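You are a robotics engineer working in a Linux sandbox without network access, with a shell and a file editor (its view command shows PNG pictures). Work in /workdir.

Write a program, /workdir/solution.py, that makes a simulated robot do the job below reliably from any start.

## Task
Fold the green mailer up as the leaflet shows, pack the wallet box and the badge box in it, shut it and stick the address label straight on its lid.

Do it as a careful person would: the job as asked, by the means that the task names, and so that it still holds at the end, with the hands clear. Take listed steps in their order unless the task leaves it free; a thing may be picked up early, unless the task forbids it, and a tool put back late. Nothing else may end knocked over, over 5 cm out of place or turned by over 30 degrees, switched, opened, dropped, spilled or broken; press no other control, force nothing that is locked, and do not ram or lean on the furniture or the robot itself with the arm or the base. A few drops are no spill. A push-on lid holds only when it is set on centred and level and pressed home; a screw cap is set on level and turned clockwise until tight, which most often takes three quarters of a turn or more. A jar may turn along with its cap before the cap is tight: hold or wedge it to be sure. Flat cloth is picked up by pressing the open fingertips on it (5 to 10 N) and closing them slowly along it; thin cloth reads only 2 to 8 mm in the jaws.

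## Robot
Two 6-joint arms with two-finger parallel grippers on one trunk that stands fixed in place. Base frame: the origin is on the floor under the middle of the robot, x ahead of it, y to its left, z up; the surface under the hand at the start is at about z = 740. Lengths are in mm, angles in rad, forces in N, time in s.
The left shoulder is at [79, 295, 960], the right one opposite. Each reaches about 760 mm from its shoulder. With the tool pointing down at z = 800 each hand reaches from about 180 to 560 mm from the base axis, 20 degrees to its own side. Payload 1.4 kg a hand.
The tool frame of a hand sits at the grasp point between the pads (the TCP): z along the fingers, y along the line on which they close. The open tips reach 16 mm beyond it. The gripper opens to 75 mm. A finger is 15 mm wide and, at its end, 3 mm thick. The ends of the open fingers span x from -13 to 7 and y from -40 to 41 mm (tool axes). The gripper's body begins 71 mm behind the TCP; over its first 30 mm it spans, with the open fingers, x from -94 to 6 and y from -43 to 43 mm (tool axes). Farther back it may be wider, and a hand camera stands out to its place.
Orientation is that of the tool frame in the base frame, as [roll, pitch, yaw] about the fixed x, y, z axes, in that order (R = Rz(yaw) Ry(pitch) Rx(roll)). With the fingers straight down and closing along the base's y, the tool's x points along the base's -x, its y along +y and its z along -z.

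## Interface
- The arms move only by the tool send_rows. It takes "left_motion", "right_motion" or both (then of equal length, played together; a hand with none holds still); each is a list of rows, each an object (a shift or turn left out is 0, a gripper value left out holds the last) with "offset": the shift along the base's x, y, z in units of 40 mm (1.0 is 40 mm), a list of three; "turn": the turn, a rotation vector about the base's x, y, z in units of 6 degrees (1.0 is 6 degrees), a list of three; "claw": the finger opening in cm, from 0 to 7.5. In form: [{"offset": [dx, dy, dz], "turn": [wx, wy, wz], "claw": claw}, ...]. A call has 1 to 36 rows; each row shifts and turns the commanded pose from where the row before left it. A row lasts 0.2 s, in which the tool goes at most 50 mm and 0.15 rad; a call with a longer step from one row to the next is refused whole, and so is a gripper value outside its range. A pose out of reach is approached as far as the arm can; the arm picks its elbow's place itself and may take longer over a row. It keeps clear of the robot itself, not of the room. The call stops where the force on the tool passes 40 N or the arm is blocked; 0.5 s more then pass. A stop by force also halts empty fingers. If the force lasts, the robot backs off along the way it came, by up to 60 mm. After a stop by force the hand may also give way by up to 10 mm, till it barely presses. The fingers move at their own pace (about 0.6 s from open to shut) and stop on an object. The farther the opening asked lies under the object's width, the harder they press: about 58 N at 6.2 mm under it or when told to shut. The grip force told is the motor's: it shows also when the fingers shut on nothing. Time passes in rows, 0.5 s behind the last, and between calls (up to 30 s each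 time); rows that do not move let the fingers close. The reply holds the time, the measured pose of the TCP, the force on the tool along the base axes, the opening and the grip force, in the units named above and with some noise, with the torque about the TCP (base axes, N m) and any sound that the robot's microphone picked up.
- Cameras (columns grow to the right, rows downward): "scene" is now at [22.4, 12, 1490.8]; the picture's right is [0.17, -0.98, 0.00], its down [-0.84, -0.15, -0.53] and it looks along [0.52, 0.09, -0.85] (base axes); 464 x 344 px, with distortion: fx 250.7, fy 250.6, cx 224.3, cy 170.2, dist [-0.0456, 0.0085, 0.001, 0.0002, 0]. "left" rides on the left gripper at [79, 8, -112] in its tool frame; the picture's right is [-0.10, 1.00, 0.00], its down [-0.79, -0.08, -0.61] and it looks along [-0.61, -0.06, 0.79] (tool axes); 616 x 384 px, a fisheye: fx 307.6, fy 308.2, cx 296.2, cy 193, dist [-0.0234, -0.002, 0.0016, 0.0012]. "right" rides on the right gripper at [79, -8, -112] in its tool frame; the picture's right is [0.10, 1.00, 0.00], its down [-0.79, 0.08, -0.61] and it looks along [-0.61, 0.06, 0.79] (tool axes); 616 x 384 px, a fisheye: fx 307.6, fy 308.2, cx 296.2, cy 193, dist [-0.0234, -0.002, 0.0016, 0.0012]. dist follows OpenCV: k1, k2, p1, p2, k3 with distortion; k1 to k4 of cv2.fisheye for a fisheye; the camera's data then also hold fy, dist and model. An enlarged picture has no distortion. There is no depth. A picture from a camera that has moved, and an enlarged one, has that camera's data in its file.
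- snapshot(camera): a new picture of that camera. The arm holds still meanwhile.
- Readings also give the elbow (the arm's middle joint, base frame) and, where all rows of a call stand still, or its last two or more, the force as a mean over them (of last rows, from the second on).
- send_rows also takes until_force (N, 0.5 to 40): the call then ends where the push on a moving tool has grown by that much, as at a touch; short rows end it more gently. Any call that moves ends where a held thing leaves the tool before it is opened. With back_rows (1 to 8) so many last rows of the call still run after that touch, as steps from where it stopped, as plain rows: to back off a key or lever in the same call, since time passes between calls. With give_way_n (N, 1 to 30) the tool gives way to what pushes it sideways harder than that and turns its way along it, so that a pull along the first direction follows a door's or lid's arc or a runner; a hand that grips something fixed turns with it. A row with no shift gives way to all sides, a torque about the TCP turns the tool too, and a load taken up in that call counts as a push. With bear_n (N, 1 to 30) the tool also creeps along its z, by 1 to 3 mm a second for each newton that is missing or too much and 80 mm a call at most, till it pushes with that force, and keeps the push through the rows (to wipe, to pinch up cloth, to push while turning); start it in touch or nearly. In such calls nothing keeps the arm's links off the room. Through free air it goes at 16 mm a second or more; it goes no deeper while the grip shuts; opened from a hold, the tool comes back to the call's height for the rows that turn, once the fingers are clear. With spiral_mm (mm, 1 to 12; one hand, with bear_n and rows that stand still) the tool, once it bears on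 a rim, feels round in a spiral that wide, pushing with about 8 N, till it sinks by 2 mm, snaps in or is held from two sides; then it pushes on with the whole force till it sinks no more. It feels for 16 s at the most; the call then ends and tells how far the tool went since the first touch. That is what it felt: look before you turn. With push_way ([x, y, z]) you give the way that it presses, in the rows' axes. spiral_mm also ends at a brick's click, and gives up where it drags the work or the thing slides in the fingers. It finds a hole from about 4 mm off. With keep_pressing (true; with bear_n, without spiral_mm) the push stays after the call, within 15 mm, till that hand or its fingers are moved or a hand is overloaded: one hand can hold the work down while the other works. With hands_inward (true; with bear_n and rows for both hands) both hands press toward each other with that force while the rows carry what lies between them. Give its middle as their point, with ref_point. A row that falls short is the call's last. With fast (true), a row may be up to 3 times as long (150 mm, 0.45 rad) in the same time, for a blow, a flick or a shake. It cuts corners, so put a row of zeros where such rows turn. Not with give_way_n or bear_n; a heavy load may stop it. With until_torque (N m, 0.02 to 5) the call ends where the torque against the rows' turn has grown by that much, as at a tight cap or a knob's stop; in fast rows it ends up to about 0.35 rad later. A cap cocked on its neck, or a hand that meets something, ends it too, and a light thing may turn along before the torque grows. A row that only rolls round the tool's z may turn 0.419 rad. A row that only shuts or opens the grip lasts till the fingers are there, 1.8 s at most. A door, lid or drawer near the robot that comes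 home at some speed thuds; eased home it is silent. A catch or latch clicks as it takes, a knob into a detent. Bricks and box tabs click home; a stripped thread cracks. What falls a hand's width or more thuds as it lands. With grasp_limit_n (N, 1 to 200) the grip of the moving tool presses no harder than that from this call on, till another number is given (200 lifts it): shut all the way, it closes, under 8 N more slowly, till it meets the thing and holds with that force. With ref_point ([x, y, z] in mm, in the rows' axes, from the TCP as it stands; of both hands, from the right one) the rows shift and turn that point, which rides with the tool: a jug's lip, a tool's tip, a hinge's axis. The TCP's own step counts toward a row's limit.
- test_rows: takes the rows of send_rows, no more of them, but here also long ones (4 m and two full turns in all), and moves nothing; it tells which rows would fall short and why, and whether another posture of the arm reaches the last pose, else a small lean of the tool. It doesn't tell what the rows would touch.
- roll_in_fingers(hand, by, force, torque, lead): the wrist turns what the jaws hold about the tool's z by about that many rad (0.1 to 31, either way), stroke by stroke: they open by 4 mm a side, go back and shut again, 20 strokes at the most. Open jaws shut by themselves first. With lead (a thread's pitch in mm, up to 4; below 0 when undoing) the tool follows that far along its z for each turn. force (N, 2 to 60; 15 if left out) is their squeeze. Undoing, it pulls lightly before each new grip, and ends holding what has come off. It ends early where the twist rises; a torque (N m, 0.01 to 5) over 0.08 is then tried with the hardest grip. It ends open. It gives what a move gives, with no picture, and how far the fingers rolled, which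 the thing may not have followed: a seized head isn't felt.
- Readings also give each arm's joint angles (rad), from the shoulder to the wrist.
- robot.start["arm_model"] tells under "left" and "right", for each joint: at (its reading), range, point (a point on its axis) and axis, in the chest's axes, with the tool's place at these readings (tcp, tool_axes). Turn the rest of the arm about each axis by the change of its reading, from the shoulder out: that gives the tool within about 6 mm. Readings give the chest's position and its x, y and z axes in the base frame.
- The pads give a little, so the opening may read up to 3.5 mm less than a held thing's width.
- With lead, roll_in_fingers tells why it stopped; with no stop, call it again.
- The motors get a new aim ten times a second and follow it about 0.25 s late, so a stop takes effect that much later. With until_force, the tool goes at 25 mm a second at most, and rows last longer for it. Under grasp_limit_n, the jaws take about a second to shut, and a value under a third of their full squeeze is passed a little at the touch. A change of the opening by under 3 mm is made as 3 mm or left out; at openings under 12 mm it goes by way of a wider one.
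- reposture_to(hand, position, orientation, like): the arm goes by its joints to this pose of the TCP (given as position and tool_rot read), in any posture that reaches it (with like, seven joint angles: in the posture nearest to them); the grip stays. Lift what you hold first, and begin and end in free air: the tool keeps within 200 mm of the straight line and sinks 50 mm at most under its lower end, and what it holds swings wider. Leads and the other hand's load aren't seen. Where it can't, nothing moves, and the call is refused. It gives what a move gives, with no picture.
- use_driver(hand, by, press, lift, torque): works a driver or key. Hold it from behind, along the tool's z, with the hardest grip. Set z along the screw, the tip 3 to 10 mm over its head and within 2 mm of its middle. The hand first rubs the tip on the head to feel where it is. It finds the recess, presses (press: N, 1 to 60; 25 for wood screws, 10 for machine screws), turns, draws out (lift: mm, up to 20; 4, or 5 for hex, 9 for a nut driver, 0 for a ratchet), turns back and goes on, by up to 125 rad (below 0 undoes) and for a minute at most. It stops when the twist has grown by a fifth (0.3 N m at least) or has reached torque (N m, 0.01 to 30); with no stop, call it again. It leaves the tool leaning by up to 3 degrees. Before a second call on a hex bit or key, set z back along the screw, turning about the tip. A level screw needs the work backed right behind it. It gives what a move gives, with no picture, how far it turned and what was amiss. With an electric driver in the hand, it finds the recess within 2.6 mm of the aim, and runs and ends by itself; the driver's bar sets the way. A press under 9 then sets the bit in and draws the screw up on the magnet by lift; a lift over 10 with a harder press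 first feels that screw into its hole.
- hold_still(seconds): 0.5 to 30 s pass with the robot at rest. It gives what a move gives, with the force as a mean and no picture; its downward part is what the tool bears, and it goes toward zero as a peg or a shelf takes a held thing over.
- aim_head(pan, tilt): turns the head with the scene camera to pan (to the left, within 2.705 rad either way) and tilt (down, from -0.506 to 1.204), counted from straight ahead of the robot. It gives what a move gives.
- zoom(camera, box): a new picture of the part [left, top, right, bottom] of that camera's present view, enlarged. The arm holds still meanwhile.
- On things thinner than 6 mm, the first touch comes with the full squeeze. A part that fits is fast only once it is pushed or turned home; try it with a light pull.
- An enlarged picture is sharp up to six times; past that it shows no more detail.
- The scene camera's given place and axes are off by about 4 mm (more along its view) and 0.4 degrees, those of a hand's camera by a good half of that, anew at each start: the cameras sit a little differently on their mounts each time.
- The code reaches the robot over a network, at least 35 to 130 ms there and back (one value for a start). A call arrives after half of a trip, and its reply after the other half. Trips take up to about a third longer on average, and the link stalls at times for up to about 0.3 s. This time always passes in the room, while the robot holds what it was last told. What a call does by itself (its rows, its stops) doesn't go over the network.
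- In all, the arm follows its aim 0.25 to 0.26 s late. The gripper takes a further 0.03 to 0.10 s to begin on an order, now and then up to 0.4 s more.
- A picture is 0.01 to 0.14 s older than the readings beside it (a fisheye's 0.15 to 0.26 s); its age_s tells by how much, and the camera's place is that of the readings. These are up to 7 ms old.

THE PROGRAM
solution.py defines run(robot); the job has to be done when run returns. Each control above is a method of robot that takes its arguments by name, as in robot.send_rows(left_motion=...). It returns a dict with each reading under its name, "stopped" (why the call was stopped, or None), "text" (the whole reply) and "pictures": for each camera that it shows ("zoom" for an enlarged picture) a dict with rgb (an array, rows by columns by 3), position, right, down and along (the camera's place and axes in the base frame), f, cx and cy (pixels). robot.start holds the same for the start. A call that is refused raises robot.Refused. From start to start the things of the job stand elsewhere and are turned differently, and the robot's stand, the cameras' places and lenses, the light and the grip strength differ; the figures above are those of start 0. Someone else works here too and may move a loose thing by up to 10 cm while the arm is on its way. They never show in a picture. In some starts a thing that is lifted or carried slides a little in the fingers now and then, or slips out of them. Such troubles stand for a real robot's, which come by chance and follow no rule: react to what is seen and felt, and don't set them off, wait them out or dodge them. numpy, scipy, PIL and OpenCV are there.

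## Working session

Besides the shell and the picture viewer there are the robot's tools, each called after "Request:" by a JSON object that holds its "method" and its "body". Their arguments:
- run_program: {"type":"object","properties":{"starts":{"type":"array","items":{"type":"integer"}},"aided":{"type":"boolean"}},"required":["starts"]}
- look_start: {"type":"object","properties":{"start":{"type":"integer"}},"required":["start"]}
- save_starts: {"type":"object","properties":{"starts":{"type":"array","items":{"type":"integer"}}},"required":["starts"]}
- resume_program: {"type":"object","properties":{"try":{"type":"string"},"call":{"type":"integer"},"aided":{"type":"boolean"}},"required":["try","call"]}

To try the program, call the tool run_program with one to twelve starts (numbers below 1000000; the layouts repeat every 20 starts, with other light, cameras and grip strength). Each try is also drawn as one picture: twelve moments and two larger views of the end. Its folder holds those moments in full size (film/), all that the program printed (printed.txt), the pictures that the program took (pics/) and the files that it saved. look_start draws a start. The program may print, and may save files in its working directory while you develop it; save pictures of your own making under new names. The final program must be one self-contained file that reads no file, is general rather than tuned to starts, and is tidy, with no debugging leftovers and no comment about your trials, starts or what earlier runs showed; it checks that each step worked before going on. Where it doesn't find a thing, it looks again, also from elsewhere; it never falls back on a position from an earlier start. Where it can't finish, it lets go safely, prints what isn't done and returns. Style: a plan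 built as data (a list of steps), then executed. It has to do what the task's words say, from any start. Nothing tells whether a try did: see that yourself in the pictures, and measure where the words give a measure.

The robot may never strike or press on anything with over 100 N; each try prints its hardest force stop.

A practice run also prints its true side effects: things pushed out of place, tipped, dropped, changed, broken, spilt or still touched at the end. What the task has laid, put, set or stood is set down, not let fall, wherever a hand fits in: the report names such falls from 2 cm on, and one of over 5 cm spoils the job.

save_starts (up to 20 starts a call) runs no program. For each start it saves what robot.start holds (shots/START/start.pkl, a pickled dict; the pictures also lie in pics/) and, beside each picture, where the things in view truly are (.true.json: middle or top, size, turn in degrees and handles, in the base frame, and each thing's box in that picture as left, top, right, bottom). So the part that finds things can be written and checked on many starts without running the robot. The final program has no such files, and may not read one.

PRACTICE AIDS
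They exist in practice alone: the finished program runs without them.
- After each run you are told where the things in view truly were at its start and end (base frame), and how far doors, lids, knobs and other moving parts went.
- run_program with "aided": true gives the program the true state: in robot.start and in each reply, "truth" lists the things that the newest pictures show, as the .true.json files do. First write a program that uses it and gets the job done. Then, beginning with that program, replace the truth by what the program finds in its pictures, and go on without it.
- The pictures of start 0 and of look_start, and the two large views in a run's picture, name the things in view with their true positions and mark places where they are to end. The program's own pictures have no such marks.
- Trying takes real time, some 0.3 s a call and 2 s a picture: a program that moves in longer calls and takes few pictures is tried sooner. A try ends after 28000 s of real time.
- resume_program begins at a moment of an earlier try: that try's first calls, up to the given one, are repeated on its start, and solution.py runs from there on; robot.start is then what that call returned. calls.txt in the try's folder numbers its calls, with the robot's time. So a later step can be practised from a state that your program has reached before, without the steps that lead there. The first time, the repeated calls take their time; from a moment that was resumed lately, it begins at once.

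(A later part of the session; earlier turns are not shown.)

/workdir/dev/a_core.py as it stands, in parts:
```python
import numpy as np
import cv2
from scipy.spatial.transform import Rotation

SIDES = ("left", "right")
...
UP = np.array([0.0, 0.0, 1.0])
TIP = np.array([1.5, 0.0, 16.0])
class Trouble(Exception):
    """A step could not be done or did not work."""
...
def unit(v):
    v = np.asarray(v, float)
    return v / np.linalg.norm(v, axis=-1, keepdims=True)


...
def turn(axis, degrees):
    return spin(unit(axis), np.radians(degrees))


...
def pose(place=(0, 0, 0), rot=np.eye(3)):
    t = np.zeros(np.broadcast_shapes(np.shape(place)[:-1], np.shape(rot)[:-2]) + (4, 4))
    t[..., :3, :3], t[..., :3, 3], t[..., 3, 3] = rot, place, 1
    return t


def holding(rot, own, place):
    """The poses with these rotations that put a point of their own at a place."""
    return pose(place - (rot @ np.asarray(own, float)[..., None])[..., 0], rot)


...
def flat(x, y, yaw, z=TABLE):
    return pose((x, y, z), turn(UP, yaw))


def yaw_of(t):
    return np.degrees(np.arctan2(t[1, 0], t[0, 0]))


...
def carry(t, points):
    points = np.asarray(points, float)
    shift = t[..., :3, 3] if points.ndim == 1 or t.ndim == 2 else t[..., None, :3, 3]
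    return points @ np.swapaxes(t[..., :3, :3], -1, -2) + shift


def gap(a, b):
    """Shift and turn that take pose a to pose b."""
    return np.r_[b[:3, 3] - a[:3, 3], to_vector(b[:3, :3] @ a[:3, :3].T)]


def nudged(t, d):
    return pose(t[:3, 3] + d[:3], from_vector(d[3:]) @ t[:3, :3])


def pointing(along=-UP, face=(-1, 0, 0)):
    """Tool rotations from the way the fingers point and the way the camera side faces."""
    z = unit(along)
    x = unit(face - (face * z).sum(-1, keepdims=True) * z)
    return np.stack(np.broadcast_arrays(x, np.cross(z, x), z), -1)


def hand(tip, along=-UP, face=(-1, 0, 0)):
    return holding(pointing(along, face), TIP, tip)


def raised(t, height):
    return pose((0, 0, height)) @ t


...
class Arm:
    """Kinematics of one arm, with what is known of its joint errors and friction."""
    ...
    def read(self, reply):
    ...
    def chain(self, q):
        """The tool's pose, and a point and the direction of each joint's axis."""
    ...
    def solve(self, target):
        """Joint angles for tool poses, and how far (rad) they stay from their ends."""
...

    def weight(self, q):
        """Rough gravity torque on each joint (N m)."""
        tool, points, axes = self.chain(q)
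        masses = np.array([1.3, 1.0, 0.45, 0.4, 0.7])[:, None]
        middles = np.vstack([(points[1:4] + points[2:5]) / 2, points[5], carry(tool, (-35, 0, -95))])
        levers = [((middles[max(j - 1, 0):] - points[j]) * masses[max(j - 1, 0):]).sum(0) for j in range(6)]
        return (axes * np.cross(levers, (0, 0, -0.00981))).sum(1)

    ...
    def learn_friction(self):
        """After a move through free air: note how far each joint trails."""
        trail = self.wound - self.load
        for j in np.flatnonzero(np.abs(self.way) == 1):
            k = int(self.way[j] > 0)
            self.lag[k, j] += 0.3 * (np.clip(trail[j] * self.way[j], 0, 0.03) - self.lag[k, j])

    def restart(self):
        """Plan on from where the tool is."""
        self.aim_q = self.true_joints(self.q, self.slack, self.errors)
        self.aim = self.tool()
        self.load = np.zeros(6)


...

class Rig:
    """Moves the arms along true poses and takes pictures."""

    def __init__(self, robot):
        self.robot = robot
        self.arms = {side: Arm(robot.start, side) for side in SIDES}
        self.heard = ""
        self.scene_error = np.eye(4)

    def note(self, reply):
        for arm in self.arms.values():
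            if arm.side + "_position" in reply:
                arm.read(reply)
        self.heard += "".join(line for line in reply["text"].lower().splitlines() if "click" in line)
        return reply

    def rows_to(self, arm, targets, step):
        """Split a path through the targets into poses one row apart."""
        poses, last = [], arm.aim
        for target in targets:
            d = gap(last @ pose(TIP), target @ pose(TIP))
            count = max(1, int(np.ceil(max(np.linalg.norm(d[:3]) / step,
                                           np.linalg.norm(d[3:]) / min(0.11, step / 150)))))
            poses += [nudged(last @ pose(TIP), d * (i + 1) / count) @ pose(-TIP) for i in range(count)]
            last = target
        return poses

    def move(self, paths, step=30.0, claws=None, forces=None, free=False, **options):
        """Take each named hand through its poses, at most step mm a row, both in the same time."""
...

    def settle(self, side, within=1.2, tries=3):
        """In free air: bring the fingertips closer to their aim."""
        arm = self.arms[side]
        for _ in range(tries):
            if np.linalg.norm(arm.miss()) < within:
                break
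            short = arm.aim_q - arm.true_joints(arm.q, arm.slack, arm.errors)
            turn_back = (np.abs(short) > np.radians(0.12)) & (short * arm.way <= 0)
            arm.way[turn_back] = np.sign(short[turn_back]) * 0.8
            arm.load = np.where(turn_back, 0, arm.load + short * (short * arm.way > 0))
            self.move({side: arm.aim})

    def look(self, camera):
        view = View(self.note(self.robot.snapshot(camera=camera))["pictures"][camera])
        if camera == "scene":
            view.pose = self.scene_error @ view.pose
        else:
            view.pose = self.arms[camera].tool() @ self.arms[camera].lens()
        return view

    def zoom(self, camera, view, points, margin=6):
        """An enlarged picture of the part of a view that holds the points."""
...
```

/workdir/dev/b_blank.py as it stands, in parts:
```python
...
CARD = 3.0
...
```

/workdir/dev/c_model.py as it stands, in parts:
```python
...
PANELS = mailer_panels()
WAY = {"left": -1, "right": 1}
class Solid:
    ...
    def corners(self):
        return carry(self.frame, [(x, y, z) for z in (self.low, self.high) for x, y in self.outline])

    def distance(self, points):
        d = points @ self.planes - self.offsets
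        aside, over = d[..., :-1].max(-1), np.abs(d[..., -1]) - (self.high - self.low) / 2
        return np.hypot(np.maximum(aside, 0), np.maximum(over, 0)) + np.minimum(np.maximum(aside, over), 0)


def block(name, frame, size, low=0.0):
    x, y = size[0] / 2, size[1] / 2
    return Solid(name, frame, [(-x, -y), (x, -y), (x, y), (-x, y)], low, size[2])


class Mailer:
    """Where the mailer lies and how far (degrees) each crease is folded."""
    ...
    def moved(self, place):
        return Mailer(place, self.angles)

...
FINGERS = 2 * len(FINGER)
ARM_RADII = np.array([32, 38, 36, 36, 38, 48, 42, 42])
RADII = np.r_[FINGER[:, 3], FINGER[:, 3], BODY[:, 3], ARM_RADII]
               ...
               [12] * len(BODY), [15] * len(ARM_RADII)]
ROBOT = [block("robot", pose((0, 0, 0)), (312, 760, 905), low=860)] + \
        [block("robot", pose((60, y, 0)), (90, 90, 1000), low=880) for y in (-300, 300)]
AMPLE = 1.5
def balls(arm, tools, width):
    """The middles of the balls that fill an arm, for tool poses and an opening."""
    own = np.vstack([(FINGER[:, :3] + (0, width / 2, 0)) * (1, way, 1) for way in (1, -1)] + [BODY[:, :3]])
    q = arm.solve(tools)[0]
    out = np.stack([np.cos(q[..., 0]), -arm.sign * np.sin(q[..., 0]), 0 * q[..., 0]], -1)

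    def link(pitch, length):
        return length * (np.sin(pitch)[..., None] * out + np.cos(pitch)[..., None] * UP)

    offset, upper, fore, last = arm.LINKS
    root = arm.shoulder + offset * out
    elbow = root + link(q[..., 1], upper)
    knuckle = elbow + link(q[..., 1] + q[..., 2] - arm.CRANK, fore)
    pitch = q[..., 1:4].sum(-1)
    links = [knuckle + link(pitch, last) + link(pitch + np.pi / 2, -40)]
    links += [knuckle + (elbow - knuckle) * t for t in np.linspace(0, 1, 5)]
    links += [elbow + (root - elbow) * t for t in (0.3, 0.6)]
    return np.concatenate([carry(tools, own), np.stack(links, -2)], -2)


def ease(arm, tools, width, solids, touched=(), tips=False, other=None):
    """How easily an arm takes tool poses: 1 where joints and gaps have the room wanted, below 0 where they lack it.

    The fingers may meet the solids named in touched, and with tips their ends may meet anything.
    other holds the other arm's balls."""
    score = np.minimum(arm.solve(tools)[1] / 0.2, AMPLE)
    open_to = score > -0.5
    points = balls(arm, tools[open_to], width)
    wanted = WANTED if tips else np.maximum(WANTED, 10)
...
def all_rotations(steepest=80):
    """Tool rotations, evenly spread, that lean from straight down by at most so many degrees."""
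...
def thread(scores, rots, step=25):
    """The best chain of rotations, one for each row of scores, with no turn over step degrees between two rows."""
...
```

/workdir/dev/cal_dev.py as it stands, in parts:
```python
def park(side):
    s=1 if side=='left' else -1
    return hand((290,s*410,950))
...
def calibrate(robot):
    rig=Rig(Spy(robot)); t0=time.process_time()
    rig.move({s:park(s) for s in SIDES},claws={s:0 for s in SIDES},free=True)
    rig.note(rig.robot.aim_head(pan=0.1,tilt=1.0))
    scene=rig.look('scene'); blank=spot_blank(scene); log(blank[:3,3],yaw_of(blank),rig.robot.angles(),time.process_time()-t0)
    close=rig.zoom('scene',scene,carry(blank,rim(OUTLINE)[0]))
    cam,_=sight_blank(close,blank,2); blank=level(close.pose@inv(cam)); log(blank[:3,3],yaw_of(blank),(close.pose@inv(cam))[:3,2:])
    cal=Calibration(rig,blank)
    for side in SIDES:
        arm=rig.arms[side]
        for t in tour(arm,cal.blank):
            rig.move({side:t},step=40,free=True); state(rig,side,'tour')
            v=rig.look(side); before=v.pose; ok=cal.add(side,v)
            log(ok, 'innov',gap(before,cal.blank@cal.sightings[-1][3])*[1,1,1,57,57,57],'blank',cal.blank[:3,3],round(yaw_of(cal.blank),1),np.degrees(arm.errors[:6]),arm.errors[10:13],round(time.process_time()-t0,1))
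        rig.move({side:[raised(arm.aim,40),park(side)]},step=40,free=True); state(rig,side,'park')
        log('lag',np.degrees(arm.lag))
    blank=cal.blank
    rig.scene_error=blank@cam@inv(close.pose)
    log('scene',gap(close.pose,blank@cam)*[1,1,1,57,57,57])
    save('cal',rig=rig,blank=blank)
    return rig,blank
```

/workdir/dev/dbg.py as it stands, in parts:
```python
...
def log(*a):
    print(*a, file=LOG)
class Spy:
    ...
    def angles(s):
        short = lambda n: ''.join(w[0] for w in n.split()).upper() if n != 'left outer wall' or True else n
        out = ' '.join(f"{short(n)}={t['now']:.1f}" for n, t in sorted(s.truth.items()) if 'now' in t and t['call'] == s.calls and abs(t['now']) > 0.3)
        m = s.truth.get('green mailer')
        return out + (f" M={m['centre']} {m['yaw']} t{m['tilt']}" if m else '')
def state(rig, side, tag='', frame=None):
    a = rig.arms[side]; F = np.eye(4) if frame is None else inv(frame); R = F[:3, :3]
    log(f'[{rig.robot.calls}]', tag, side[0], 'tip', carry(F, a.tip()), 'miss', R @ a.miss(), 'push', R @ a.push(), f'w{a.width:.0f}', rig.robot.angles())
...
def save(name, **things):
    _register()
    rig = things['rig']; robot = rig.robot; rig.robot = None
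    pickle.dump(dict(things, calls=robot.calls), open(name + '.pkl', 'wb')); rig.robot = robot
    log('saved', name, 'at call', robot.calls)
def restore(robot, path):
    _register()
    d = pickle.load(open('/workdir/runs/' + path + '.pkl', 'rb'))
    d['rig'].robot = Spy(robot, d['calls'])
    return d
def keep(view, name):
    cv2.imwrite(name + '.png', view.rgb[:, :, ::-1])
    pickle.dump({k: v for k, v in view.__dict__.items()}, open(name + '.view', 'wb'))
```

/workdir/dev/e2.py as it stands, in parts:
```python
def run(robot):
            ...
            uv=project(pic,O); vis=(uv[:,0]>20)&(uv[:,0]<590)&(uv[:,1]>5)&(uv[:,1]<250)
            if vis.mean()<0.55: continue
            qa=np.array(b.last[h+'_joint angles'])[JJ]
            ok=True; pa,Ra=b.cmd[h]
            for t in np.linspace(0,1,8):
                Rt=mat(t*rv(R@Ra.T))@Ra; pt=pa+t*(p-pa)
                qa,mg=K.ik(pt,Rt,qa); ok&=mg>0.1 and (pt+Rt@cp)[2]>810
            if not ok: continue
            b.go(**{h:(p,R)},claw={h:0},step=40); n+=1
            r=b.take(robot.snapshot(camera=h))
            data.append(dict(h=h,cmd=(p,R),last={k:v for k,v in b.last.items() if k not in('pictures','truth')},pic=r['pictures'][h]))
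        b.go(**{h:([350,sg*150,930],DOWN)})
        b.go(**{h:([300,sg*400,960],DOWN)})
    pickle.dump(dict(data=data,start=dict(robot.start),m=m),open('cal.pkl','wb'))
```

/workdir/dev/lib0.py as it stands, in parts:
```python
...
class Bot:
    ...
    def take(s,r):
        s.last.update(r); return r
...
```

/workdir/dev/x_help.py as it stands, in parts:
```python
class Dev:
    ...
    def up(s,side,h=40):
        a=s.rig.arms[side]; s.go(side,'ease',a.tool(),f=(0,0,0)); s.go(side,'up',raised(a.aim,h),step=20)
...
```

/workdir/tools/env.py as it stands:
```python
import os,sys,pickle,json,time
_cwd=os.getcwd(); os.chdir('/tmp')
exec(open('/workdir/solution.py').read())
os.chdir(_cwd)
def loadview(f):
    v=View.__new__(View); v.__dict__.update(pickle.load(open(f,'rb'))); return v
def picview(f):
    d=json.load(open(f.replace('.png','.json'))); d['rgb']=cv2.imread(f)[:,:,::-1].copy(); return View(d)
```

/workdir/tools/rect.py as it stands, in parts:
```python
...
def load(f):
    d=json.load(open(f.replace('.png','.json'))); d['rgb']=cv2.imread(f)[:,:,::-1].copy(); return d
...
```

```bash
cd /workdir && sed -n '1,2p' runs/022_start14/log.txt | cut -c1-450; cat > /tmp/o.py <<'EOF'
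exec(open('/workdir/tools/env.py').read())
import re
st=pickle.load(open('/workdir/shots/14/start.pkl','rb')); A={s:Arm(st,s) for s in SIDES}
for i,(T,q0,txt) in enumerate(pickle.load(open('/workdir/runs/022_start14/oracle.pkl','rb'))):
    m=re.findall(r"row (\d+): the arm would meet (the [a-z' ]+)",txt)
    ds=[]
    for t in np.linspace(0,1,25)[1:]:
        b={s:balls(A[s],A[s].chain(q0[s]+(A[s].solve(T[s])[0]-q0[s])*t)[0],0) for s in T}
        if len(T)==1:
            s=list(T)[0]; d=np.min([so.distance(b[s][:-2])-RADII[:-2] for so in ROBOT],0); ds.append((round(d.min()),int(d.argmin())-FINGERS,b[s][d.argmin()].round()))
        else:
            d=np.linalg.norm(b['left'][:,None]-b['right'],axis=-1)-RADII[:,None]-RADII; ds.append((round(d.min()),[int(k)-FINGERS for k in np.unravel_index(d.argmin(),d.shape)]))
    if m: r=int(m[0][0]); print(i,'HIT',m[0],ds[r-2],ds[r-1])
    else: print(i,'free',min(ds,key=lambda x:x[0]), '' if 'short' not in txt else txt[:100])
EOF
python3 /tmp/o.py | sed 's/array//g'
```

```text
0 -17.3 left hand would fall short: row 24 (row 24: the arm would meet the robot's body; short by 11.0 mm and 0.07 rad; no clear posture reaches the last pose from here)
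1 -21.1 every row is in reach
0 HIT ('24', "the robot's body") (-8, 0, ([165., 205., 904.])) (-17, 0, ([156., 202., 898.]))
1 free (-21, 15, ([ 155., -225.,  906.])) 
2 HIT ('24', "the robot's body") (-18, 15, ([109., 336., 911.])) (-24, 15, ([103., 329., 908.]))
3 free (-16, 2, ([ 157., -191.,  885.])) 
4 HIT ('24', "the robot's body") (0, 7, ([165., -89., 919.])) (-21, -5, ([146., -78., 882.]))
5 free (-21, 8, ([143., 247., 901.])) 
6 free (-7, 6, ([166., 147., 885.])) 
7 HIT ('19', "the robot's body") (8, -37, ([ 168., -271.,  906.])) (2, -33, ([ 163., -263.,  910.]))
8 free (-22, -1, ([ 145., -169.,  889.])) 
9 free (-22, 15, ([  86., -170.,  905.])) 
10 HIT ('23', "the robot's body") (-9, 15, ([169., 325., 877.])) (-15, 15, ([163., 321., 871.]))
11 HIT ('15', "the robot's body") (31, 15, ([ 132., -433.,  892.])) (24, 15, ([ 123., -426.,  880.]))
12 free (-20, 9, ([ 166., -188.,  909.])) 
13 free (-6, 5, ([163., -62., 914.])) 
14 free (-15, 7, ([158., 154., 902.])) 
15 HIT ('24', "the robot's body") (-3, 15, ([140., -27., 924.])) (-10, 15, ([129., -18., 917.]))
16 free (-21, -2, ([146.,  42., 895.])) 
17 free (-5, 15, ([173.,  95., 889.])) 
18 HIT ('24', "the robot's body") (11, 18, ([202., -53., 917.])) (-15, 18, ([177., -61., 901.]))
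19 free (-14, -32, ([ 151., -106.,  900.])) 
20 HIT ('23', "the robot's body") (-11, 13, ([155., 362., 890.])) (-17, 13, ([149., 356., 888.]))
21 HIT ('20', "the robot's body") (15, 15, ([193., -41., 869.])) (-5, 15, ([173., -30., 866.]))
22 HIT ('22', "the robot's body") (29, 11, ([221.,  95., 873.])) (12, 11, ([204.,  92., 864.]))
23 free (-8, 15, ([ 170., -285.,  898.])) 
24 free (-17, 3, ([ 156., -141.,  904.])) 
25 HIT ('22', 'the other arm') (10, [11, 15]) (-21, [11, 15])
26 HIT ('16', 'the other arm') (84, [16, 16]) (37, [16, 16])
27 free (-20, [11, 6]) 
28 free (-9, [0, -5]) 
29 free (-9, [8, 8]) 
30 HIT ('20', 'the other arm') (44, [7, 16]) (17, [7, 16])
31 free (-7, [6, 2]) 
32 free (-11, [-1, -14]) 
33 HIT ('20', 'the other arm') (11, [16, 13]) (-24, [11, 15])
34 HIT ('20', 'the other arm') (33, [16, 16]) (5, [11, 16])
35 HIT ('23', 'the other arm') (12, [6, 6]) (-1, [6, 3])
36 HIT ('20', 'the other arm') (39, [16, 11]) (14, [16, 11])
37 HIT ('22', 'the other arm') (14, [7, 6]) (-10, [7, 6])
38 free (-4, [15, 15]) 
39 HIT ('24', 'the other arm') (-5, [6, 8]) (-15, [6, 7])
40 HIT ('24', 'the other arm') (1, [-28, 7]) (-20, [-32, 7])
41 HIT ('21', 'the other arm') (6, [8, 8]) (-4, [8, 8])
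42 HIT ('22', 'the other arm') (25, [8, -46]) (-2, [8, -45])
43 free (-7, [-10, -16]) 
44 HIT ('17', 'the other arm') (59, [16, 17]) (11, [16, 17])
45 HIT ('21', 'the other arm') (-3, [6, 6]) (-13, [3, 6])
46 HIT ('21', 'the other arm') (16, [6, -28]) (-16, [6, -32])
47 HIT ('22', 'the other arm') (-16, [6, -29]) (-30, [8, 2])
48 free (-7, [6, 2]) 
49 free (-17, [6, 0]) 
50 HIT ('23', 'the other arm') (38, [15, 15]) (13, [15, 15])
51 free (-15, [6, -5]) 
52 HIT ('24', 'the other arm') (-11, [8, 2]) (-20, [8, 1])
53 HIT ('21', 'the other arm') (20, [15, 16]) (-10, [15, 16])
54 HIT ('19', 'the other arm') (44, [6, 16]) (26, [6, 16])
55 HIT ('24', 'the other arm') (-19, [15, 13]) (-14, [15, 10])
56 HIT ('23', 'the other arm') (2, [16, 15]) (-18, [16, 15])
57 HIT ('22', 'the other arm') (-18, [15, 9]) (-39, [15, 9])
58 HIT ('22', 'the other arm') (18, [15, 12]) (-15, [15, 12])
59 HIT ('23', 'the other arm') (15, [5, 6]) (-4, [-26, 6])
60 HIT ('20', 'the other arm') (18, [16, 15]) (-14, [11, 15])
61 free (-32, [16, 8]) 
62 HIT ('24', 'the other arm') (-15, [-5, 8]) (-24, [-4, 8])
63 HIT ('20', 'the other arm') (24, [6, 16]) (-6, [6, 16])
64 HIT ('22', 'the other arm') (10, [3, 8]) (-2, [3, -28])
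65 free (-11, [-17, 7]) 
66 HIT ('23', 'the other arm') (-10, [8, 6]) (-16, [5, 6])
67 HIT ('22', 'the other arm') (39, [10, 16]) (19, [10, 16])
68 HIT ('22', 'the other arm') (-2, [16, 15]) (-37, [11, 15])
69 HIT ('24', 'the other arm') (7, [0, 5]) (-12, [9, 8])
```

```bash
cd /workdir && python3 - <<'EOF'
s=open('dev/a_core.py').read()
s=s.replace('''    def weight(self, q):''','''    def forward(self, q):
        """Tool poses for joint angles, and the places of shoulder, elbow, knuckle, wrist and wrist motor."""
        out = np.stack([np.cos(q[..., 0]), -self.sign * np.sin(q[..., 0]), 0 * q[..., 0]], -1)

        def link(pitch):
            return np.sin(pitch)[..., None] * out + np.cos(pitch)[..., None] * UP

        pitch, swing, roll = q[..., 1:4].sum(-1), q[..., 4:5], self.sign * q[..., 5:6]
        under = link(pitch + np.pi / 2)
        steps = [out, link(q[..., 1]), link(q[..., 1] + q[..., 2] - self.CRANK), link(pitch), under]
        joints = self.shoulder + np.cumsum(np.stack(steps, -2) * np.r_[self.LINKS, -55][:, None], -2)
        z = np.sin(swing) * link(pitch) + self.sign * np.cos(swing) * np.cross(out, UP)
        rot = pointing(z, np.cos(roll) * under + np.sin(roll) * np.cross(under, z))
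        return holding(rot, self.WRIST, joints[..., 3, :]), joints

    def weight(self, q):''')
old=s[s.index('    def rows_to(self'):s.index('    def settle(self')]
s=s.replace(old,'''    def move(self, paths, step=30.0, **options):
        """Take each named hand through its marks, at most step mm a row; the hands reach their marks together."""
        paths = {side: [mark if isinstance(mark, Mark) else Mark(mark) for mark in path]
                 for side, path in paths.items()}
        rows = {side: [] for side in paths}
        for marks in zip(*paths.values()):
            legs = [(self.arms[side], mark) for side, mark in zip(paths, marks)]
            shifts = [gap(arm.aim @ pose(TIP), mark.tool @ pose(TIP)) for arm, mark in legs]
            count = max(max(np.linalg.norm(d[:3]) / step, np.linalg.norm(d[3:]) / min(0.11, step / 150), mark.rows)
                        for d, (_, mark) in zip(shifts, legs))
            shares = np.linspace(0, 1, int(np.ceil(count)) + 1)[1:]
            for d, (arm, mark) in zip(shifts, legs):
                tip, force, claw = arm.aim @ pose(TIP), arm.wanted, arm.claw
                arm.wanted = np.array(mark.force, float)
                for share in shares:
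                    row = arm.row(nudged(tip, d * share) @ pose(-TIP), force + (arm.wanted - force) * share)
                    if mark.claw is not None:
                        arm.claw = claw + (mark.claw - claw) * (share if mark.gradual else 1)
                        row["claw"] = arm.claw / 10
                    rows[arm.side].append(row)
        for first in range(0, len(rows[next(iter(rows))]), 36):
            motions = {side + "_motion": rows[side][first:first + 36] for side in rows}
            reply = self.note(self.robot.send_rows(**motions, **options))
            if reply["stopped"] or "out of reach" in reply["text"]:
                for side in paths:
                    self.arms[side].command = self.arms[side].reading
                    self.arms[side].restart()
                raise Trouble("a move was cut short: " + str(reply["stopped"] or "out of reach"))

    def wait(self, seconds):
        self.note(self.robot.hold_still(seconds=seconds))

''')
s=s.replace("self.move({side: arm.aim})","self.move({side: [arm.aim]})")
s=s.replace('''        self.load = np.zeros(6)
''','''        self.load, self.wanted, self.claw = np.zeros(6), np.zeros(3), self.width
''')
s=s.replace('''class Rig:''','''class Mark(NamedTuple):
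    """A tool pose to go to, with the opening and the push wanted there and the least rows to take."""
    tool: np.ndarray
    claw: float = None
    force: tuple = (0, 0, 0)
    rows: int = 1
    gradual: bool = False


class Rig:''')
s=s.replace("import numpy as np\n","from typing import NamedTuple\n\nimport numpy as np\n",1)
open('dev/a_core.py','w').write(s)
s=open('dev/c_model.py').read()
old=s[s.index('    q = arm.solve(tools)[0]\n'):s.index('def ease(')]
s=s.replace(old,'''    root, elbow, knuckle, _, motor = np.moveaxis(arm.forward(arm.solve(tools)[0])[1], -2, 0)
    links = [motor] + [knuckle + (elbow - knuckle) * t for t in np.linspace(0, 1, 5)]
    links += [elbow + (root - elbow) * t for t in (0.3, 0.6)]
    return np.concatenate([carry(tools, own), np.stack(links, -2)], -2)


''')
s=s.replace("ARM_RADII = np.array([32, 38,","ARM_RADII = np.array([35, 40,").replace("(312, 760, 905), low=860","(312, 860, 905), low=850")
open('dev/c_model.py','w').write(s)
s=open('dev/cal_dev.py').read()
s=s.replace("rig.move({s:park(s) for s in SIDES},claws={s:0 for s in SIDES},free=True)","rig.move({s:[Mark(park(s),0)] for s in SIDES})")
s=s.replace("rig.move({side:t},step=40,free=True);","rig.move({side:[t]},step=40); arm.learn_friction();").replace("step=40,free=True)","step=40)")
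open('dev/cal_dev.py','w').write(s)
EOF
cat > dev/d_hands.py <<'EOF'


# ---------------------------------------------------------------- the hands at work

ROTATIONS = all_rotations()
OTHER = {"left": "right", "right": "left"}
ENOUGH = 0.15


class Stage(NamedTuple):
    """A moment of a push: where the fingertips are, the way they push, and the mailer's shape then."""
    tip: np.ndarray
    way: np.ndarray
    mailer: Mailer
    touched: tuple = ()
    fit: object = None


class Hands:
    """Finds poses and ways for the hands that keep clear of what is on the table."""

    def __init__(self, rig, mailer):
        self.rig, self.arms, self.mailer, self.things = rig, rig.arms, mailer, {}

    def solids(self, mailer=None):
        return (mailer or self.mailer).solids() + list(self.things.values())

    def filled(self, side):
        arm = self.arms[side]
        return balls(arm, arm.aim, arm.width)

    def home(self, side):
        return hand((290, 410 * self.arms[side].sign, 960))

    def travel(self, side, goal, claw=0.0):
        """Through free air to a pose, by way of poses above the start and the goal if need be."""
        arm = self.arms[side]
        stops = [arm.aim, goal, self.home(side)]
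        for end in (arm.aim, goal):
            stops += [raised(end, h) for h in (40, 90, 160)] + [end @ pose((0, 0, -d)) for d in (40, 90)]
            stops += [pose(d) @ end for d in ((0, 80 * arm.sign, 30), (-60, 0, 50), (0, 130 * arm.sign, 120))]
        stops += [hand((x, y * arm.sign, z), (lean, -lean * arm.sign, -1), (-1, arm.sign, 0))
                  for x, y, z, lean in ((300, 220, 920, 0.2), (330, 120, 1000, 0.6), (430, 280, 920, 0.5))]
        q, room = arm.solve(np.array(stops))
        q = q[(room > 0.08) | (np.arange(len(q)) < 2)]
        first, second = np.triu_indices(len(q), 1)
        tools = arm.forward(np.linspace(q[first], q[second], 12, axis=1))[0]
        scores = np.minimum(*[ease(arm, tools, width, self.solids(), other=self.filled(OTHER[side]))
                              for width in (claw, arm.width)])
        lengths = np.linalg.norm(np.diff(carry(tools, TIP), axis=1), axis=-1).sum(1)
        lengths += 60 * np.abs(q[first] - q[second]).max(1)
        costs = np.zeros((len(q), len(q)))
        costs[first, second] = 40 + lengths * (1 + 30 * np.exp(-4 * scores.clip(-2)).mean(1))
        before, route = dijkstra(costs, directed=False, indices=1, return_predecessors=True)[1], [0]
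        while route[-1] != 1:
            route.append(before[route[-1]])
        marks = []
        for a, b in zip(q[route], q[route[1:]]):
            count = int(np.abs(b - a).max() / 0.085) + 2
            marks += [Mark(tool) for tool in arm.forward(np.linspace(a, b, count)[1:])[0]]
        marks[len(marks) // 3] = marks[len(marks) // 3]._replace(claw=claw)
        arm.load = np.zeros(6)
        self.rig.move({side: marks + [Mark(goal)]}, step=45)
        arm.learn_friction()

    def draw_back(self, *sides):
        for side in sides or SIDES:
            if np.linalg.norm(gap(self.arms[side].aim, self.home(side))[:3]) > 30:
                self.travel(side, self.home(side))

    def rate(self, side, paths, widths, shapes=None, touched=(), other=None):
        """The least ease along each of several paths (paths by moments)."""
        scores = np.minimum(self.arms[side].solve(paths)[1].min(1) / 0.2, AMPLE)
        for i, width in enumerate(np.broadcast_to(widths, paths.shape[1])):
            left = scores > -0.3
            scores[left] = np.minimum(scores[left], ease(
                self.arms[side], paths[left, i], width, self.solids(shapes and shapes[i]), touched, True, other))
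        return scores

    def lay_out(self, side, stages, other=None):
        """Poses in which the shut fingertips go through the stages, and the least ease among them."""
        tools, scores = [], []
        for stage in stages:
            reach = np.abs(stage.way @ ROTATIONS[:, :, :2]) @ (5.5, 2.5)
            tools.append(holding(ROTATIONS, TIP, stage.tip - reach[:, None] * stage.way))
            fits = np.minimum(stage.fit(ROTATIONS), AMPLE) if stage.fit else np.full(len(ROTATIONS), AMPLE)
            fits[fits > -0.5] = np.minimum(fits[fits > -0.5], ease(
                self.arms[side], tools[-1][fits > -0.5], 0, self.solids(stage.mailer), stage.touched, True, other))
            scores.append(fits)
        chain, least = thread(np.array(scores), ROTATIONS)
        return np.array(tools)[np.arange(len(chain)), chain], least

    def find_hold(self, side, spots, shapes, other):
        """The best pose in which to press on one of some spots of the base, and its ease."""
        rots = ROTATIONS[ROTATIONS[:, 2, 2] < -0.45]
        tools = np.concatenate([hand_on(rots, self.mailer.at("base", x, y, CARD)) for x, y in spots])
        scores = np.minimum(ease(self.arms[side], raised(tools, 25), 0, self.solids(), tips=True),
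                            ease(self.arms[side], tools, 0, [], tips=True, other=other))
        for shape in shapes:
            left = scores > -0.3
            scores[left] = np.minimum(scores[left], ease(self.arms[side], tools[left], 0, self.solids(shape),
                                                         ("base",), True))
        best = (scores - 0.15 * tools[:, 2, 2] - 1e-4 * np.repeat(np.arange(len(spots)), len(rots))).argmax()
        return tools[best], scores[best]

    def press(self, side, tool, force=16.0):
        """Set the shut fingertips down and bear on them."""
        self.travel(side, raised(tool, 25))
        self.rig.move({side: [raised(tool, 6), Mark(tool, force=-2 * UP, rows=2),
                              Mark(tool, force=-force * UP, rows=3)]}, step=8)

    def let_go(self, side, height=25):
        arm = self.arms[side]
        self.rig.move({side: [Mark(arm.tool(), rows=2), raised(arm.tool(), height)]}, step=12)


def hand_on(rots, place):
    """Poses in which the shut fingertips rest on a level surface at a place."""
    return holding(rots, TIP, place + (np.abs(rots[..., 2, :2]) @ (5.5, 2.5))[..., None] * UP)
EOF
sed -i 's/^from scipy.spatial.transform import Rotation/from scipy.sparse.csgraph import dijkstra\nfrom scipy.spatial.transform import Rotation/' dev/a_core.py
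cat > dev/e_fold.py <<'EOF'


# ---------------------------------------------------------------- folding

def need(score, what):
    if score < ENOUGH:
        raise Trouble(f"there is no room to {what}")


def reach_of(panel):
    """How far a panel reaches from its crease."""
    _, outline, at, out = PANELS[panel]
    return ((outline - at[:2]) @ out[:2]).max()


def crease_ways(hands, panel, stations, roll):
    """Ways to stand the open fingers across a crease and roll them: the ease, the hand and its poses."""
    mailer, (_, _, at, out) = hands.mailer, PANELS[panel]
    along, found = np.cross(out, UP), []
    for station in stations:
        for lean in range(-50, 51, 10):
            for face in (1, -1):
                rot = mailer.place[:3, :3] @ turn(out, lean) @ pointing(face=face * along)
                pivot = mailer.at("base", *(at + station * np.abs(along) - 7 * out)[:2], CARD)
                found.append(Straddle(rot, pivot, mailer.way(out)))
    rolls = (-3, -3, roll / 2, roll, roll)
    paths = np.array([[raised(way.tool(r, 70), h) for r, h in zip(rolls, (30, 0, 0, 0, 30))] for way in found])
    scores = np.array([hands.rate(side, paths, 70, touched=(*PANELS, "table")) for side in SIDES])
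    scores -= [0.5 * (1 + way.rot[2, 2]) for way in found]
    side, best = np.unravel_index(scores.argmax(), scores.shape)
    return scores.max(), SIDES[side], found[best]


class Straddle:
    """Open fingers across a crease: the inner tip stays on a pivot while the hand rolls inward about it."""

    def __init__(self, rot, pivot, out):
        self.rot, self.pivot, self.out = rot, pivot, out
        self.inner = -np.sign(rot[:, 1] @ out)

    def tool(self, roll, width):
        rot = turn(np.cross(self.out, UP), roll) @ self.rot
        return holding(rot, TIP + (0, self.inner * width / 2, 0), self.pivot + 5.5 * abs(rot[2, 0]) * UP)


def crease_pass(hands, side, way, roll, seconds):
    """Catch the panel's edge between the fingers and roll it up."""
    rig, arm = hands.rig, hands.arms[side]
    down = way.tool(-3, 75)
    rig.move({side: [raised(down, 7), Mark(down, force=-3 * UP, rows=2), Mark(down, force=-13 * UP, rows=2)]}, step=8)
    rig.move({side: [Mark(down, 0, -13 * UP, rows=6)]}, grasp_limit_n=7)
    width = arm.width
    rig.move({side: [Mark(way.tool(r, width), force=-18 * UP) for r in np.linspace(2, roll, 5)]}, step=8)
    rig.wait(seconds)
    rig.move({side: [Mark(way.tool(roll, arm.width), 75, -6 * UP, rows=3), raised(way.tool(roll, 75), 6)]})
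    return width


def crease(hands, panel, stations, rolls):
    score, side, way = crease_ways(hands, panel, stations, max(rolls))
    need(score, f"get under the {panel}")
    hands.draw_back(OTHER[side])
    hands.travel(side, raised(way.tool(-3, 75), 30), claw=75)
    for roll in rolls:
        crease_pass(hands, side, way, roll, 7)
        hands.rig.move({side: [raised(way.tool(r, 75), 6) for r in np.linspace(roll, -3, 4)]}, step=15)
    hands.rig.move({side: [raised(way.tool(-3, 75), 30)]})


def drag(hands, goal):
    """Slide the mailer toward a pose with a fingertip of each hand on it."""
    start, rig = hands.mailer, hands.rig
    d = gap(start.place, goal)
    shapes = [start.moved(nudged(start.place, d * t)) for t in np.linspace(0, 1, 4)]
    rots, paths = ROTATIONS[ROTATIONS[:, 2, 2] < -0.7], {}
    for side in SIDES:
        options = np.concatenate([np.stack([hand_on(rots, shape.at("base", WAY[side] * x, y, CARD))
                                            for shape in shapes], 1) for x in (115, 60) for y in (-25, 25)])
        other = balls(hands.arms["left"], paths["left"], 0) if paths else None
        scores = hands.rate(side, options, 0, shapes, other=other)
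        best = (np.minimum(scores, 1) - options[:, 0, 2, 2] - np.linspace(0, 0.2, len(scores))).argmax()
        need(scores[best], "slide the mailer")
        paths[side] = options[best]
    for side in SIDES:
        hands.press(side, paths[side][0], 8)
    pulls = {side: 3.5 * unit(path[-1, :3, 3] - path[0, :3, 3] + 1e-6) - 8 * UP for side, path in paths.items()}
    rig.move({side: [Mark(tool, force=pulls[side], rows=2) for tool in path] for side, path in paths.items()}, step=8)
    hands.mailer = shapes[-1]
    for side in SIDES:
        hands.let_go(side)
EOF
cat > dev/x_dev.py <<'EOF'

FINE=[False]
_move=Rig.move
def _logged(rig,paths,step=30.0,**o):
    fr=sys._getframe(1); tag=fr.f_code.co_name
    n=len(next(iter(paths.values())))
    groups=[{s:p[i:i+1] for s,p in paths.items()} for i in range(n)] if FINE[0] and tag not in('travel','press','let_go') else [paths]
    for g in groups:
        try: _move(rig,g,step,**o)
        finally:
            for s in g: state(rig,s,tag,HANDS[0].mailer.place if HANDS else None)
Rig.move=_logged
HANDS=[]
_need=need
def need(score,what):
    log('  need',what,round(float(score),2),'cpu',round(time.process_time(),1)); _need(score,what)
def true_mailer(h,pic=None):
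    """Update the model from the truth."""
    v=h.rig.look('scene'); t=h.rig.robot.truth
    m=t['green mailer']; T=flat(m['centre'][0],m['centre'][1],m['yaw'])
    if not hasattr(h,'offset'): h.offset=h.mailer.place[:3,3]-T[:3,3]; h.dyaw=yaw_of(h.mailer.place)-m['yaw']
    ang={n:t[n]['now'] for n in PANELS if n in t and 'now' in t[n]}
    if 'lid flap' in t: ang['flap']=t['lid flap']['now']
    for s in SIDES:
        if s+' lid wing' in t: ang[s+' wing']=t[s+' lid wing']['now']
    h.mailer=Mailer(flat(*(T[:2,3]+h.offset[:2]),m['yaw']+h.dyaw),h.mailer.angles|ang)
    log('TRUE',h.rig.robot.angles())
    if pic:
        z=h.rig.zoom('scene',v,np.vstack([s.corners() for s in h.mailer.solids()]),margin=10); z.mailer=(h.mailer.place,h.mailer.angles); keep(z,pic)
def store(h,name): save(name,rig=h.rig,hands=h)
def resume(robot,path):
    d=restore(robot,path); rig=d['rig']
    for s,a in rig.arms.items():
        if not hasattr(a,'shoulder'):
            j=a.chain(np.zeros(6))[1]; a.shoulder=np.r_[j[0,:2],j[1,2]]; a.wanted=np.zeros(3); a.claw=a.width
    h=d.get('hands') or Hands(rig,Mailer(d['blank'])); HANDS[:]=[h]
    return h
def true_things(h):
    t=h.rig.robot.truth
    for n in ('wallet box','badge box','label feeder'):
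        if n in t: x=t[n]; h.things[n]=block(n,flat(*x['centre'][:2],x['yaw']),x['size'])
EOF
cat > dev/e15.py <<'EOF'
def run(robot):
    h=resume(robot,'009_start14/cal'); true_mailer(h); true_things(h)
    for i in range(2):
        drag(h,flat(362,20,-90)); h.draw_back(); true_mailer(h,f'drag{i}')
    store(h,'placed')
    FINE[0]=True
    crease(h,'front wall',(-45,-30,30,45),(50,50,50))
    h.draw_back(); true_mailer(h,'front')
    store(h,'front')
EOF
cat > tools/b.sh <<'EOF'
#!/bin/bash
/workdir/tools/build.sh a_core.py b_blank.py c_model.py d_hands.py e_fold.py dbg.py cal_dev.py x_dev.py "$@"
EOF
chmod +x tools/b.sh; tools/b.sh e15.py
cat > /tmp/k.py <<'EOF'
exec(open('/workdir/tools/env.py').read())
st=pickle.load(open(f'/workdir/shots/14/start.pkl','rb'))
class R: start=st
rig=Rig(R); q=np.random.rand(5,6)+0.3
for a in rig.arms.values(): print(np.abs(a.forward(q)[0]-[a.chain(x)[0] for x in q]).max())
print(len(ROTATIONS),len(RADII))
for name,stn in (('front wall',(-45,-30,30,45)),('left wing',(5,15)),('right wing',(5,15)),('left inner wall',(-25,25)),('right inner wall',(-25,25))):
  print(name)
  for x in (280,320,360,400):
    out=[]
    for y in (-40,0,40,80,120):
        h=Hands(rig,Mailer(flat(x,y,-90))); t=time.time(); s,side,w=crease_ways(h,name,stn,50 if name[0]=='f' else 45); out.append(f'{s:5.2f}{side[0]}{np.degrees(np.arccos(-w.rot[2,2])):3.0f}')
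    print(x,out,round(time.time()-t,2))
EOF
python3 /tmp/k.py
```

```text
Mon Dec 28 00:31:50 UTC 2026
0.12969504003240218
0.13106824594456157
2826 70
front wall
280 ['-0.25r 10', '-0.25l  0', '-0.25l 10', '-0.19l 30', '-0.02l 40'] 0.04
320 [' 1.10l 30', ' 1.10l 30', ' 1.10l 30', ' 1.10l 30', ' 1.16l 20'] 0.05
360 [' 1.38l 40', ' 1.38l 40', ' 1.38l 40', ' 1.38l 40', ' 1.38r 40'] 0.05
400 [' 1.26l 40', ' 1.19l 40', ' 1.26r 40', ' 1.21r 40', ' 1.26r 40'] 0.04
left wing
280 [' 1.47r 20', ' 1.43l 30', ' 1.44l 20', ' 1.47l 20', ' 1.49l 10'] 0.03
320 [' 1.43r 30', ' 1.43l 30', ' 1.43l 30', ' 1.47l 20', ' 1.47l 20'] 0.03
360 [' 1.38r 40', ' 1.38l 40', ' 1.43l 30', ' 1.43l 30', ' 1.47l 20'] 0.03
400 [' 0.48r 40', ' 1.27l 40', ' 1.38l 40', ' 1.43l 30', ' 1.43l 30'] 0.02
right wing
280 [' 1.44r 20', ' 1.43l 30', ' 1.47l 20', ' 1.47l 20', ' 1.49l 10'] 0.03
320 [' 1.43r 30', ' 1.43r 30', ' 1.43l 30', ' 1.47l 20', ' 1.47l 20'] 0.03
360 [' 1.43r 30', ' 1.38r 40', ' 1.38l 40', ' 1.43l 30', ' 1.43l 30'] 0.03
400 [' 1.38r 40', ' 1.27r 40', ' 0.48l 40', ' 1.38l 40', ' 1.43l 30'] 0.02
left inner wall
280 [' 1.09r 10', ' 1.09l 10', ' 1.50l  0', ' 1.50l  0', ' 1.50l  0'] 0.03
320 [' 1.47l 20', ' 1.49l 10', ' 1.50l  0', ' 1.50l  0', ' 1.50l  0'] 0.03
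360 [' 1.47l 20', ' 1.49l 10', ' 1.49l 10', ' 1.50l  0', ' 1.50l  0'] 0.03
400 [' 1.47l 20', ' 1.47l 20', ' 1.49l 10', ' 1.50l  0', ' 1.50l  0'] 0.03
right inner wall
280 [' 1.50r  0', ' 1.09r 10', ' 1.09l 10', ' 1.50l  0', ' 1.50l  0'] 0.03
320 [' 1.50r  0', ' 1.49r 10', ' 1.47r 20', ' 1.50l  0', ' 1.50l  0'] 0.03
360 [' 1.49r 10', ' 1.49r 10', ' 1.47l 20', ' 1.49l 10', ' 1.50l  0'] 0.03
400 [' 1.49r 10', ' 1.47r 20', ' 1.47r 20', ' 1.47l 20', ' 1.49l 10'] 0.03
```

Request:
{"method": "resume_program", "body": {"try": "009_start14", "call": 30, "aided": true}}

```text
start 14: the program ran to its end; ended at 205 s after 76 calls; force stops 0; side effects: none; picture: runs/023_start14/film.png
truly, at the start (base frame, mm): green mailer middle [406.0, 57.0, 741.0], turned -88.0 degrees; wallet box middle [450.0, 349.0, 749.0], turned -94.0 degrees; green mailer inside top [410.0, 58.0, 743.0], turned -88.0 degrees; badge box middle [563.0, 351.0, 748.0], turned -160.0 degrees; address label middle [511.0, -311.0, 815.0], turned -75.0 degrees; green mailer right front ear middle [331.0, -48.0, 741.0], turned to -0.0 degrees (shut 90.0, open 0.0); green mailer front wall middle [326.0, 54.0, 741.0], turned to 0.0 degrees (shut 90.0, open 0.0); green mailer right outer wall middle [410.0, -56.0, 741.0], turned to -0.0 degrees (shut 90.0, open 0.0); green mailer right wall top middle [412.0, -88.0, 741.0], turned to -0.0 degrees (shut 90.0, open 0.0); green mailer right inner wall middle [413.0, -120.0, 741.0], turned to -0.0 degrees (shut 90.0, open 0.0); green mailer right back ear middle [490.0, -42.0, 741.0], turned to 0.0 degrees (shut 90.0, open 0.0); green mailer left front ear middle [323.0, 157.0, 741.0], turned to -0.0 degrees (shut 90.0, open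 0.0); green mailer back wall middle [487.0, 60.0, 741.0], turned to -0.0 degrees (shut 90.0, open 0.0); green mailer left outer wall middle [402.0, 170.0, 741.0], turned to -0.0 degrees (shut 90.0, open 0.0); green mailer left wall top middle [401.0, 203.0, 741.0], turned to -0.0 degrees (shut 90.0, open 0.0); green mailer right lid wing middle [570.0, -30.0, 741.0], turned to 0.0 degrees (shut 90.0, open 0.0)
truly, at the end (base frame, mm): green mailer middle [368.0, 18.0, 742.0], turned -89.0 degrees; wallet box middle [450.0, 349.0, 749.0], turned -94.0 degrees; green mailer inside top [372.0, 18.0, 743.0], turned -89.0 degrees; badge box middle [563.0, 351.0, 748.0], turned -160.0 degrees; address label middle [511.0, -311.0, 815.0], turned -75.0 degrees; green mailer left inner wall middle [365.0, 196.0, 742.0], turned to -0.0 degrees (shut 90.0, open 0.0); label feeder middle [550.0, -301.0, 777.0], turned -75.0 degrees; green mailer right inner wall middle [371.0, -159.0, 742.0], turned to -0.0 degrees (shut 90.0, open 0.0); green mailer left wall top middle [365.0, 164.0, 742.0], turned to 0.1 degrees (shut 90.0, open 0.0); green mailer left front ear middle [306.0, 120.0, 768.0], turned to 1.2 degrees (shut 90.0, open 0.0); green mailer right wall top middle [371.0, -127.0, 742.0], turned to 0.1 degrees (shut 90.0, open 0.0); green mailer left outer wall middle [366.0, 131.0, 742.0], turned to 0.1 degrees (shut 90.0, open 0.0); green mailer right front ear middle [309.0, -85.0, 768.0], turned to 0.0 degrees (shut 90.0, open 0.0); green mailer right outer wall middle [370.0, -95.0, 742.0], turned to 0.0 degrees (shut 90.0, open 0.0); green mailer left back ear middle [446.0, 122.0, 742.0], turned to 0.2 degrees (shut 90.0, open 0.0); green mailer right back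 ear middle [449.0, -83.0, 742.0], turned to 0.0 degrees (shut 90.0, open 0.0)
truly, parts that move: green mailer right front ear turns from 90 (shut) to 0 (open) degrees: -0 at the start, -0 to -0 on the way, 0 at the end; green mailer front wall turns from 90 (shut) to 0 (open) degrees: 0 at the start, 0 to 123.2 on the way, 71 at the end; green mailer right outer wall turns from 90 (shut) to 0 (open) degrees: -0 at the start, -0 to 0.2 on the way, 0 at the end; green mailer right wall top turns from 90 (shut) to 0 (open) degrees: -0 at the start, -0 to 0.1 on the way, 0.1 at the end; green mailer right inner wall turns from 90 (shut) to 0 (open) degrees: -0 at the start, -0 to -0 on the way, -0 at the end; green mailer right back ear turns from 90 (shut) to 0 (open) degrees: 0 at the start, 0 to 0 on the way, 0 at the end; green mailer left front ear turns from 90 (shut) to 0 (open) degrees: -0 at the start, -0 to 1.5 on the way, 1.2 at the end; green mailer back wall turns from 90 (shut) to 0 (open) degrees: -0 at the start, -0 to 2.2 on the way, 0.1 at the end
```

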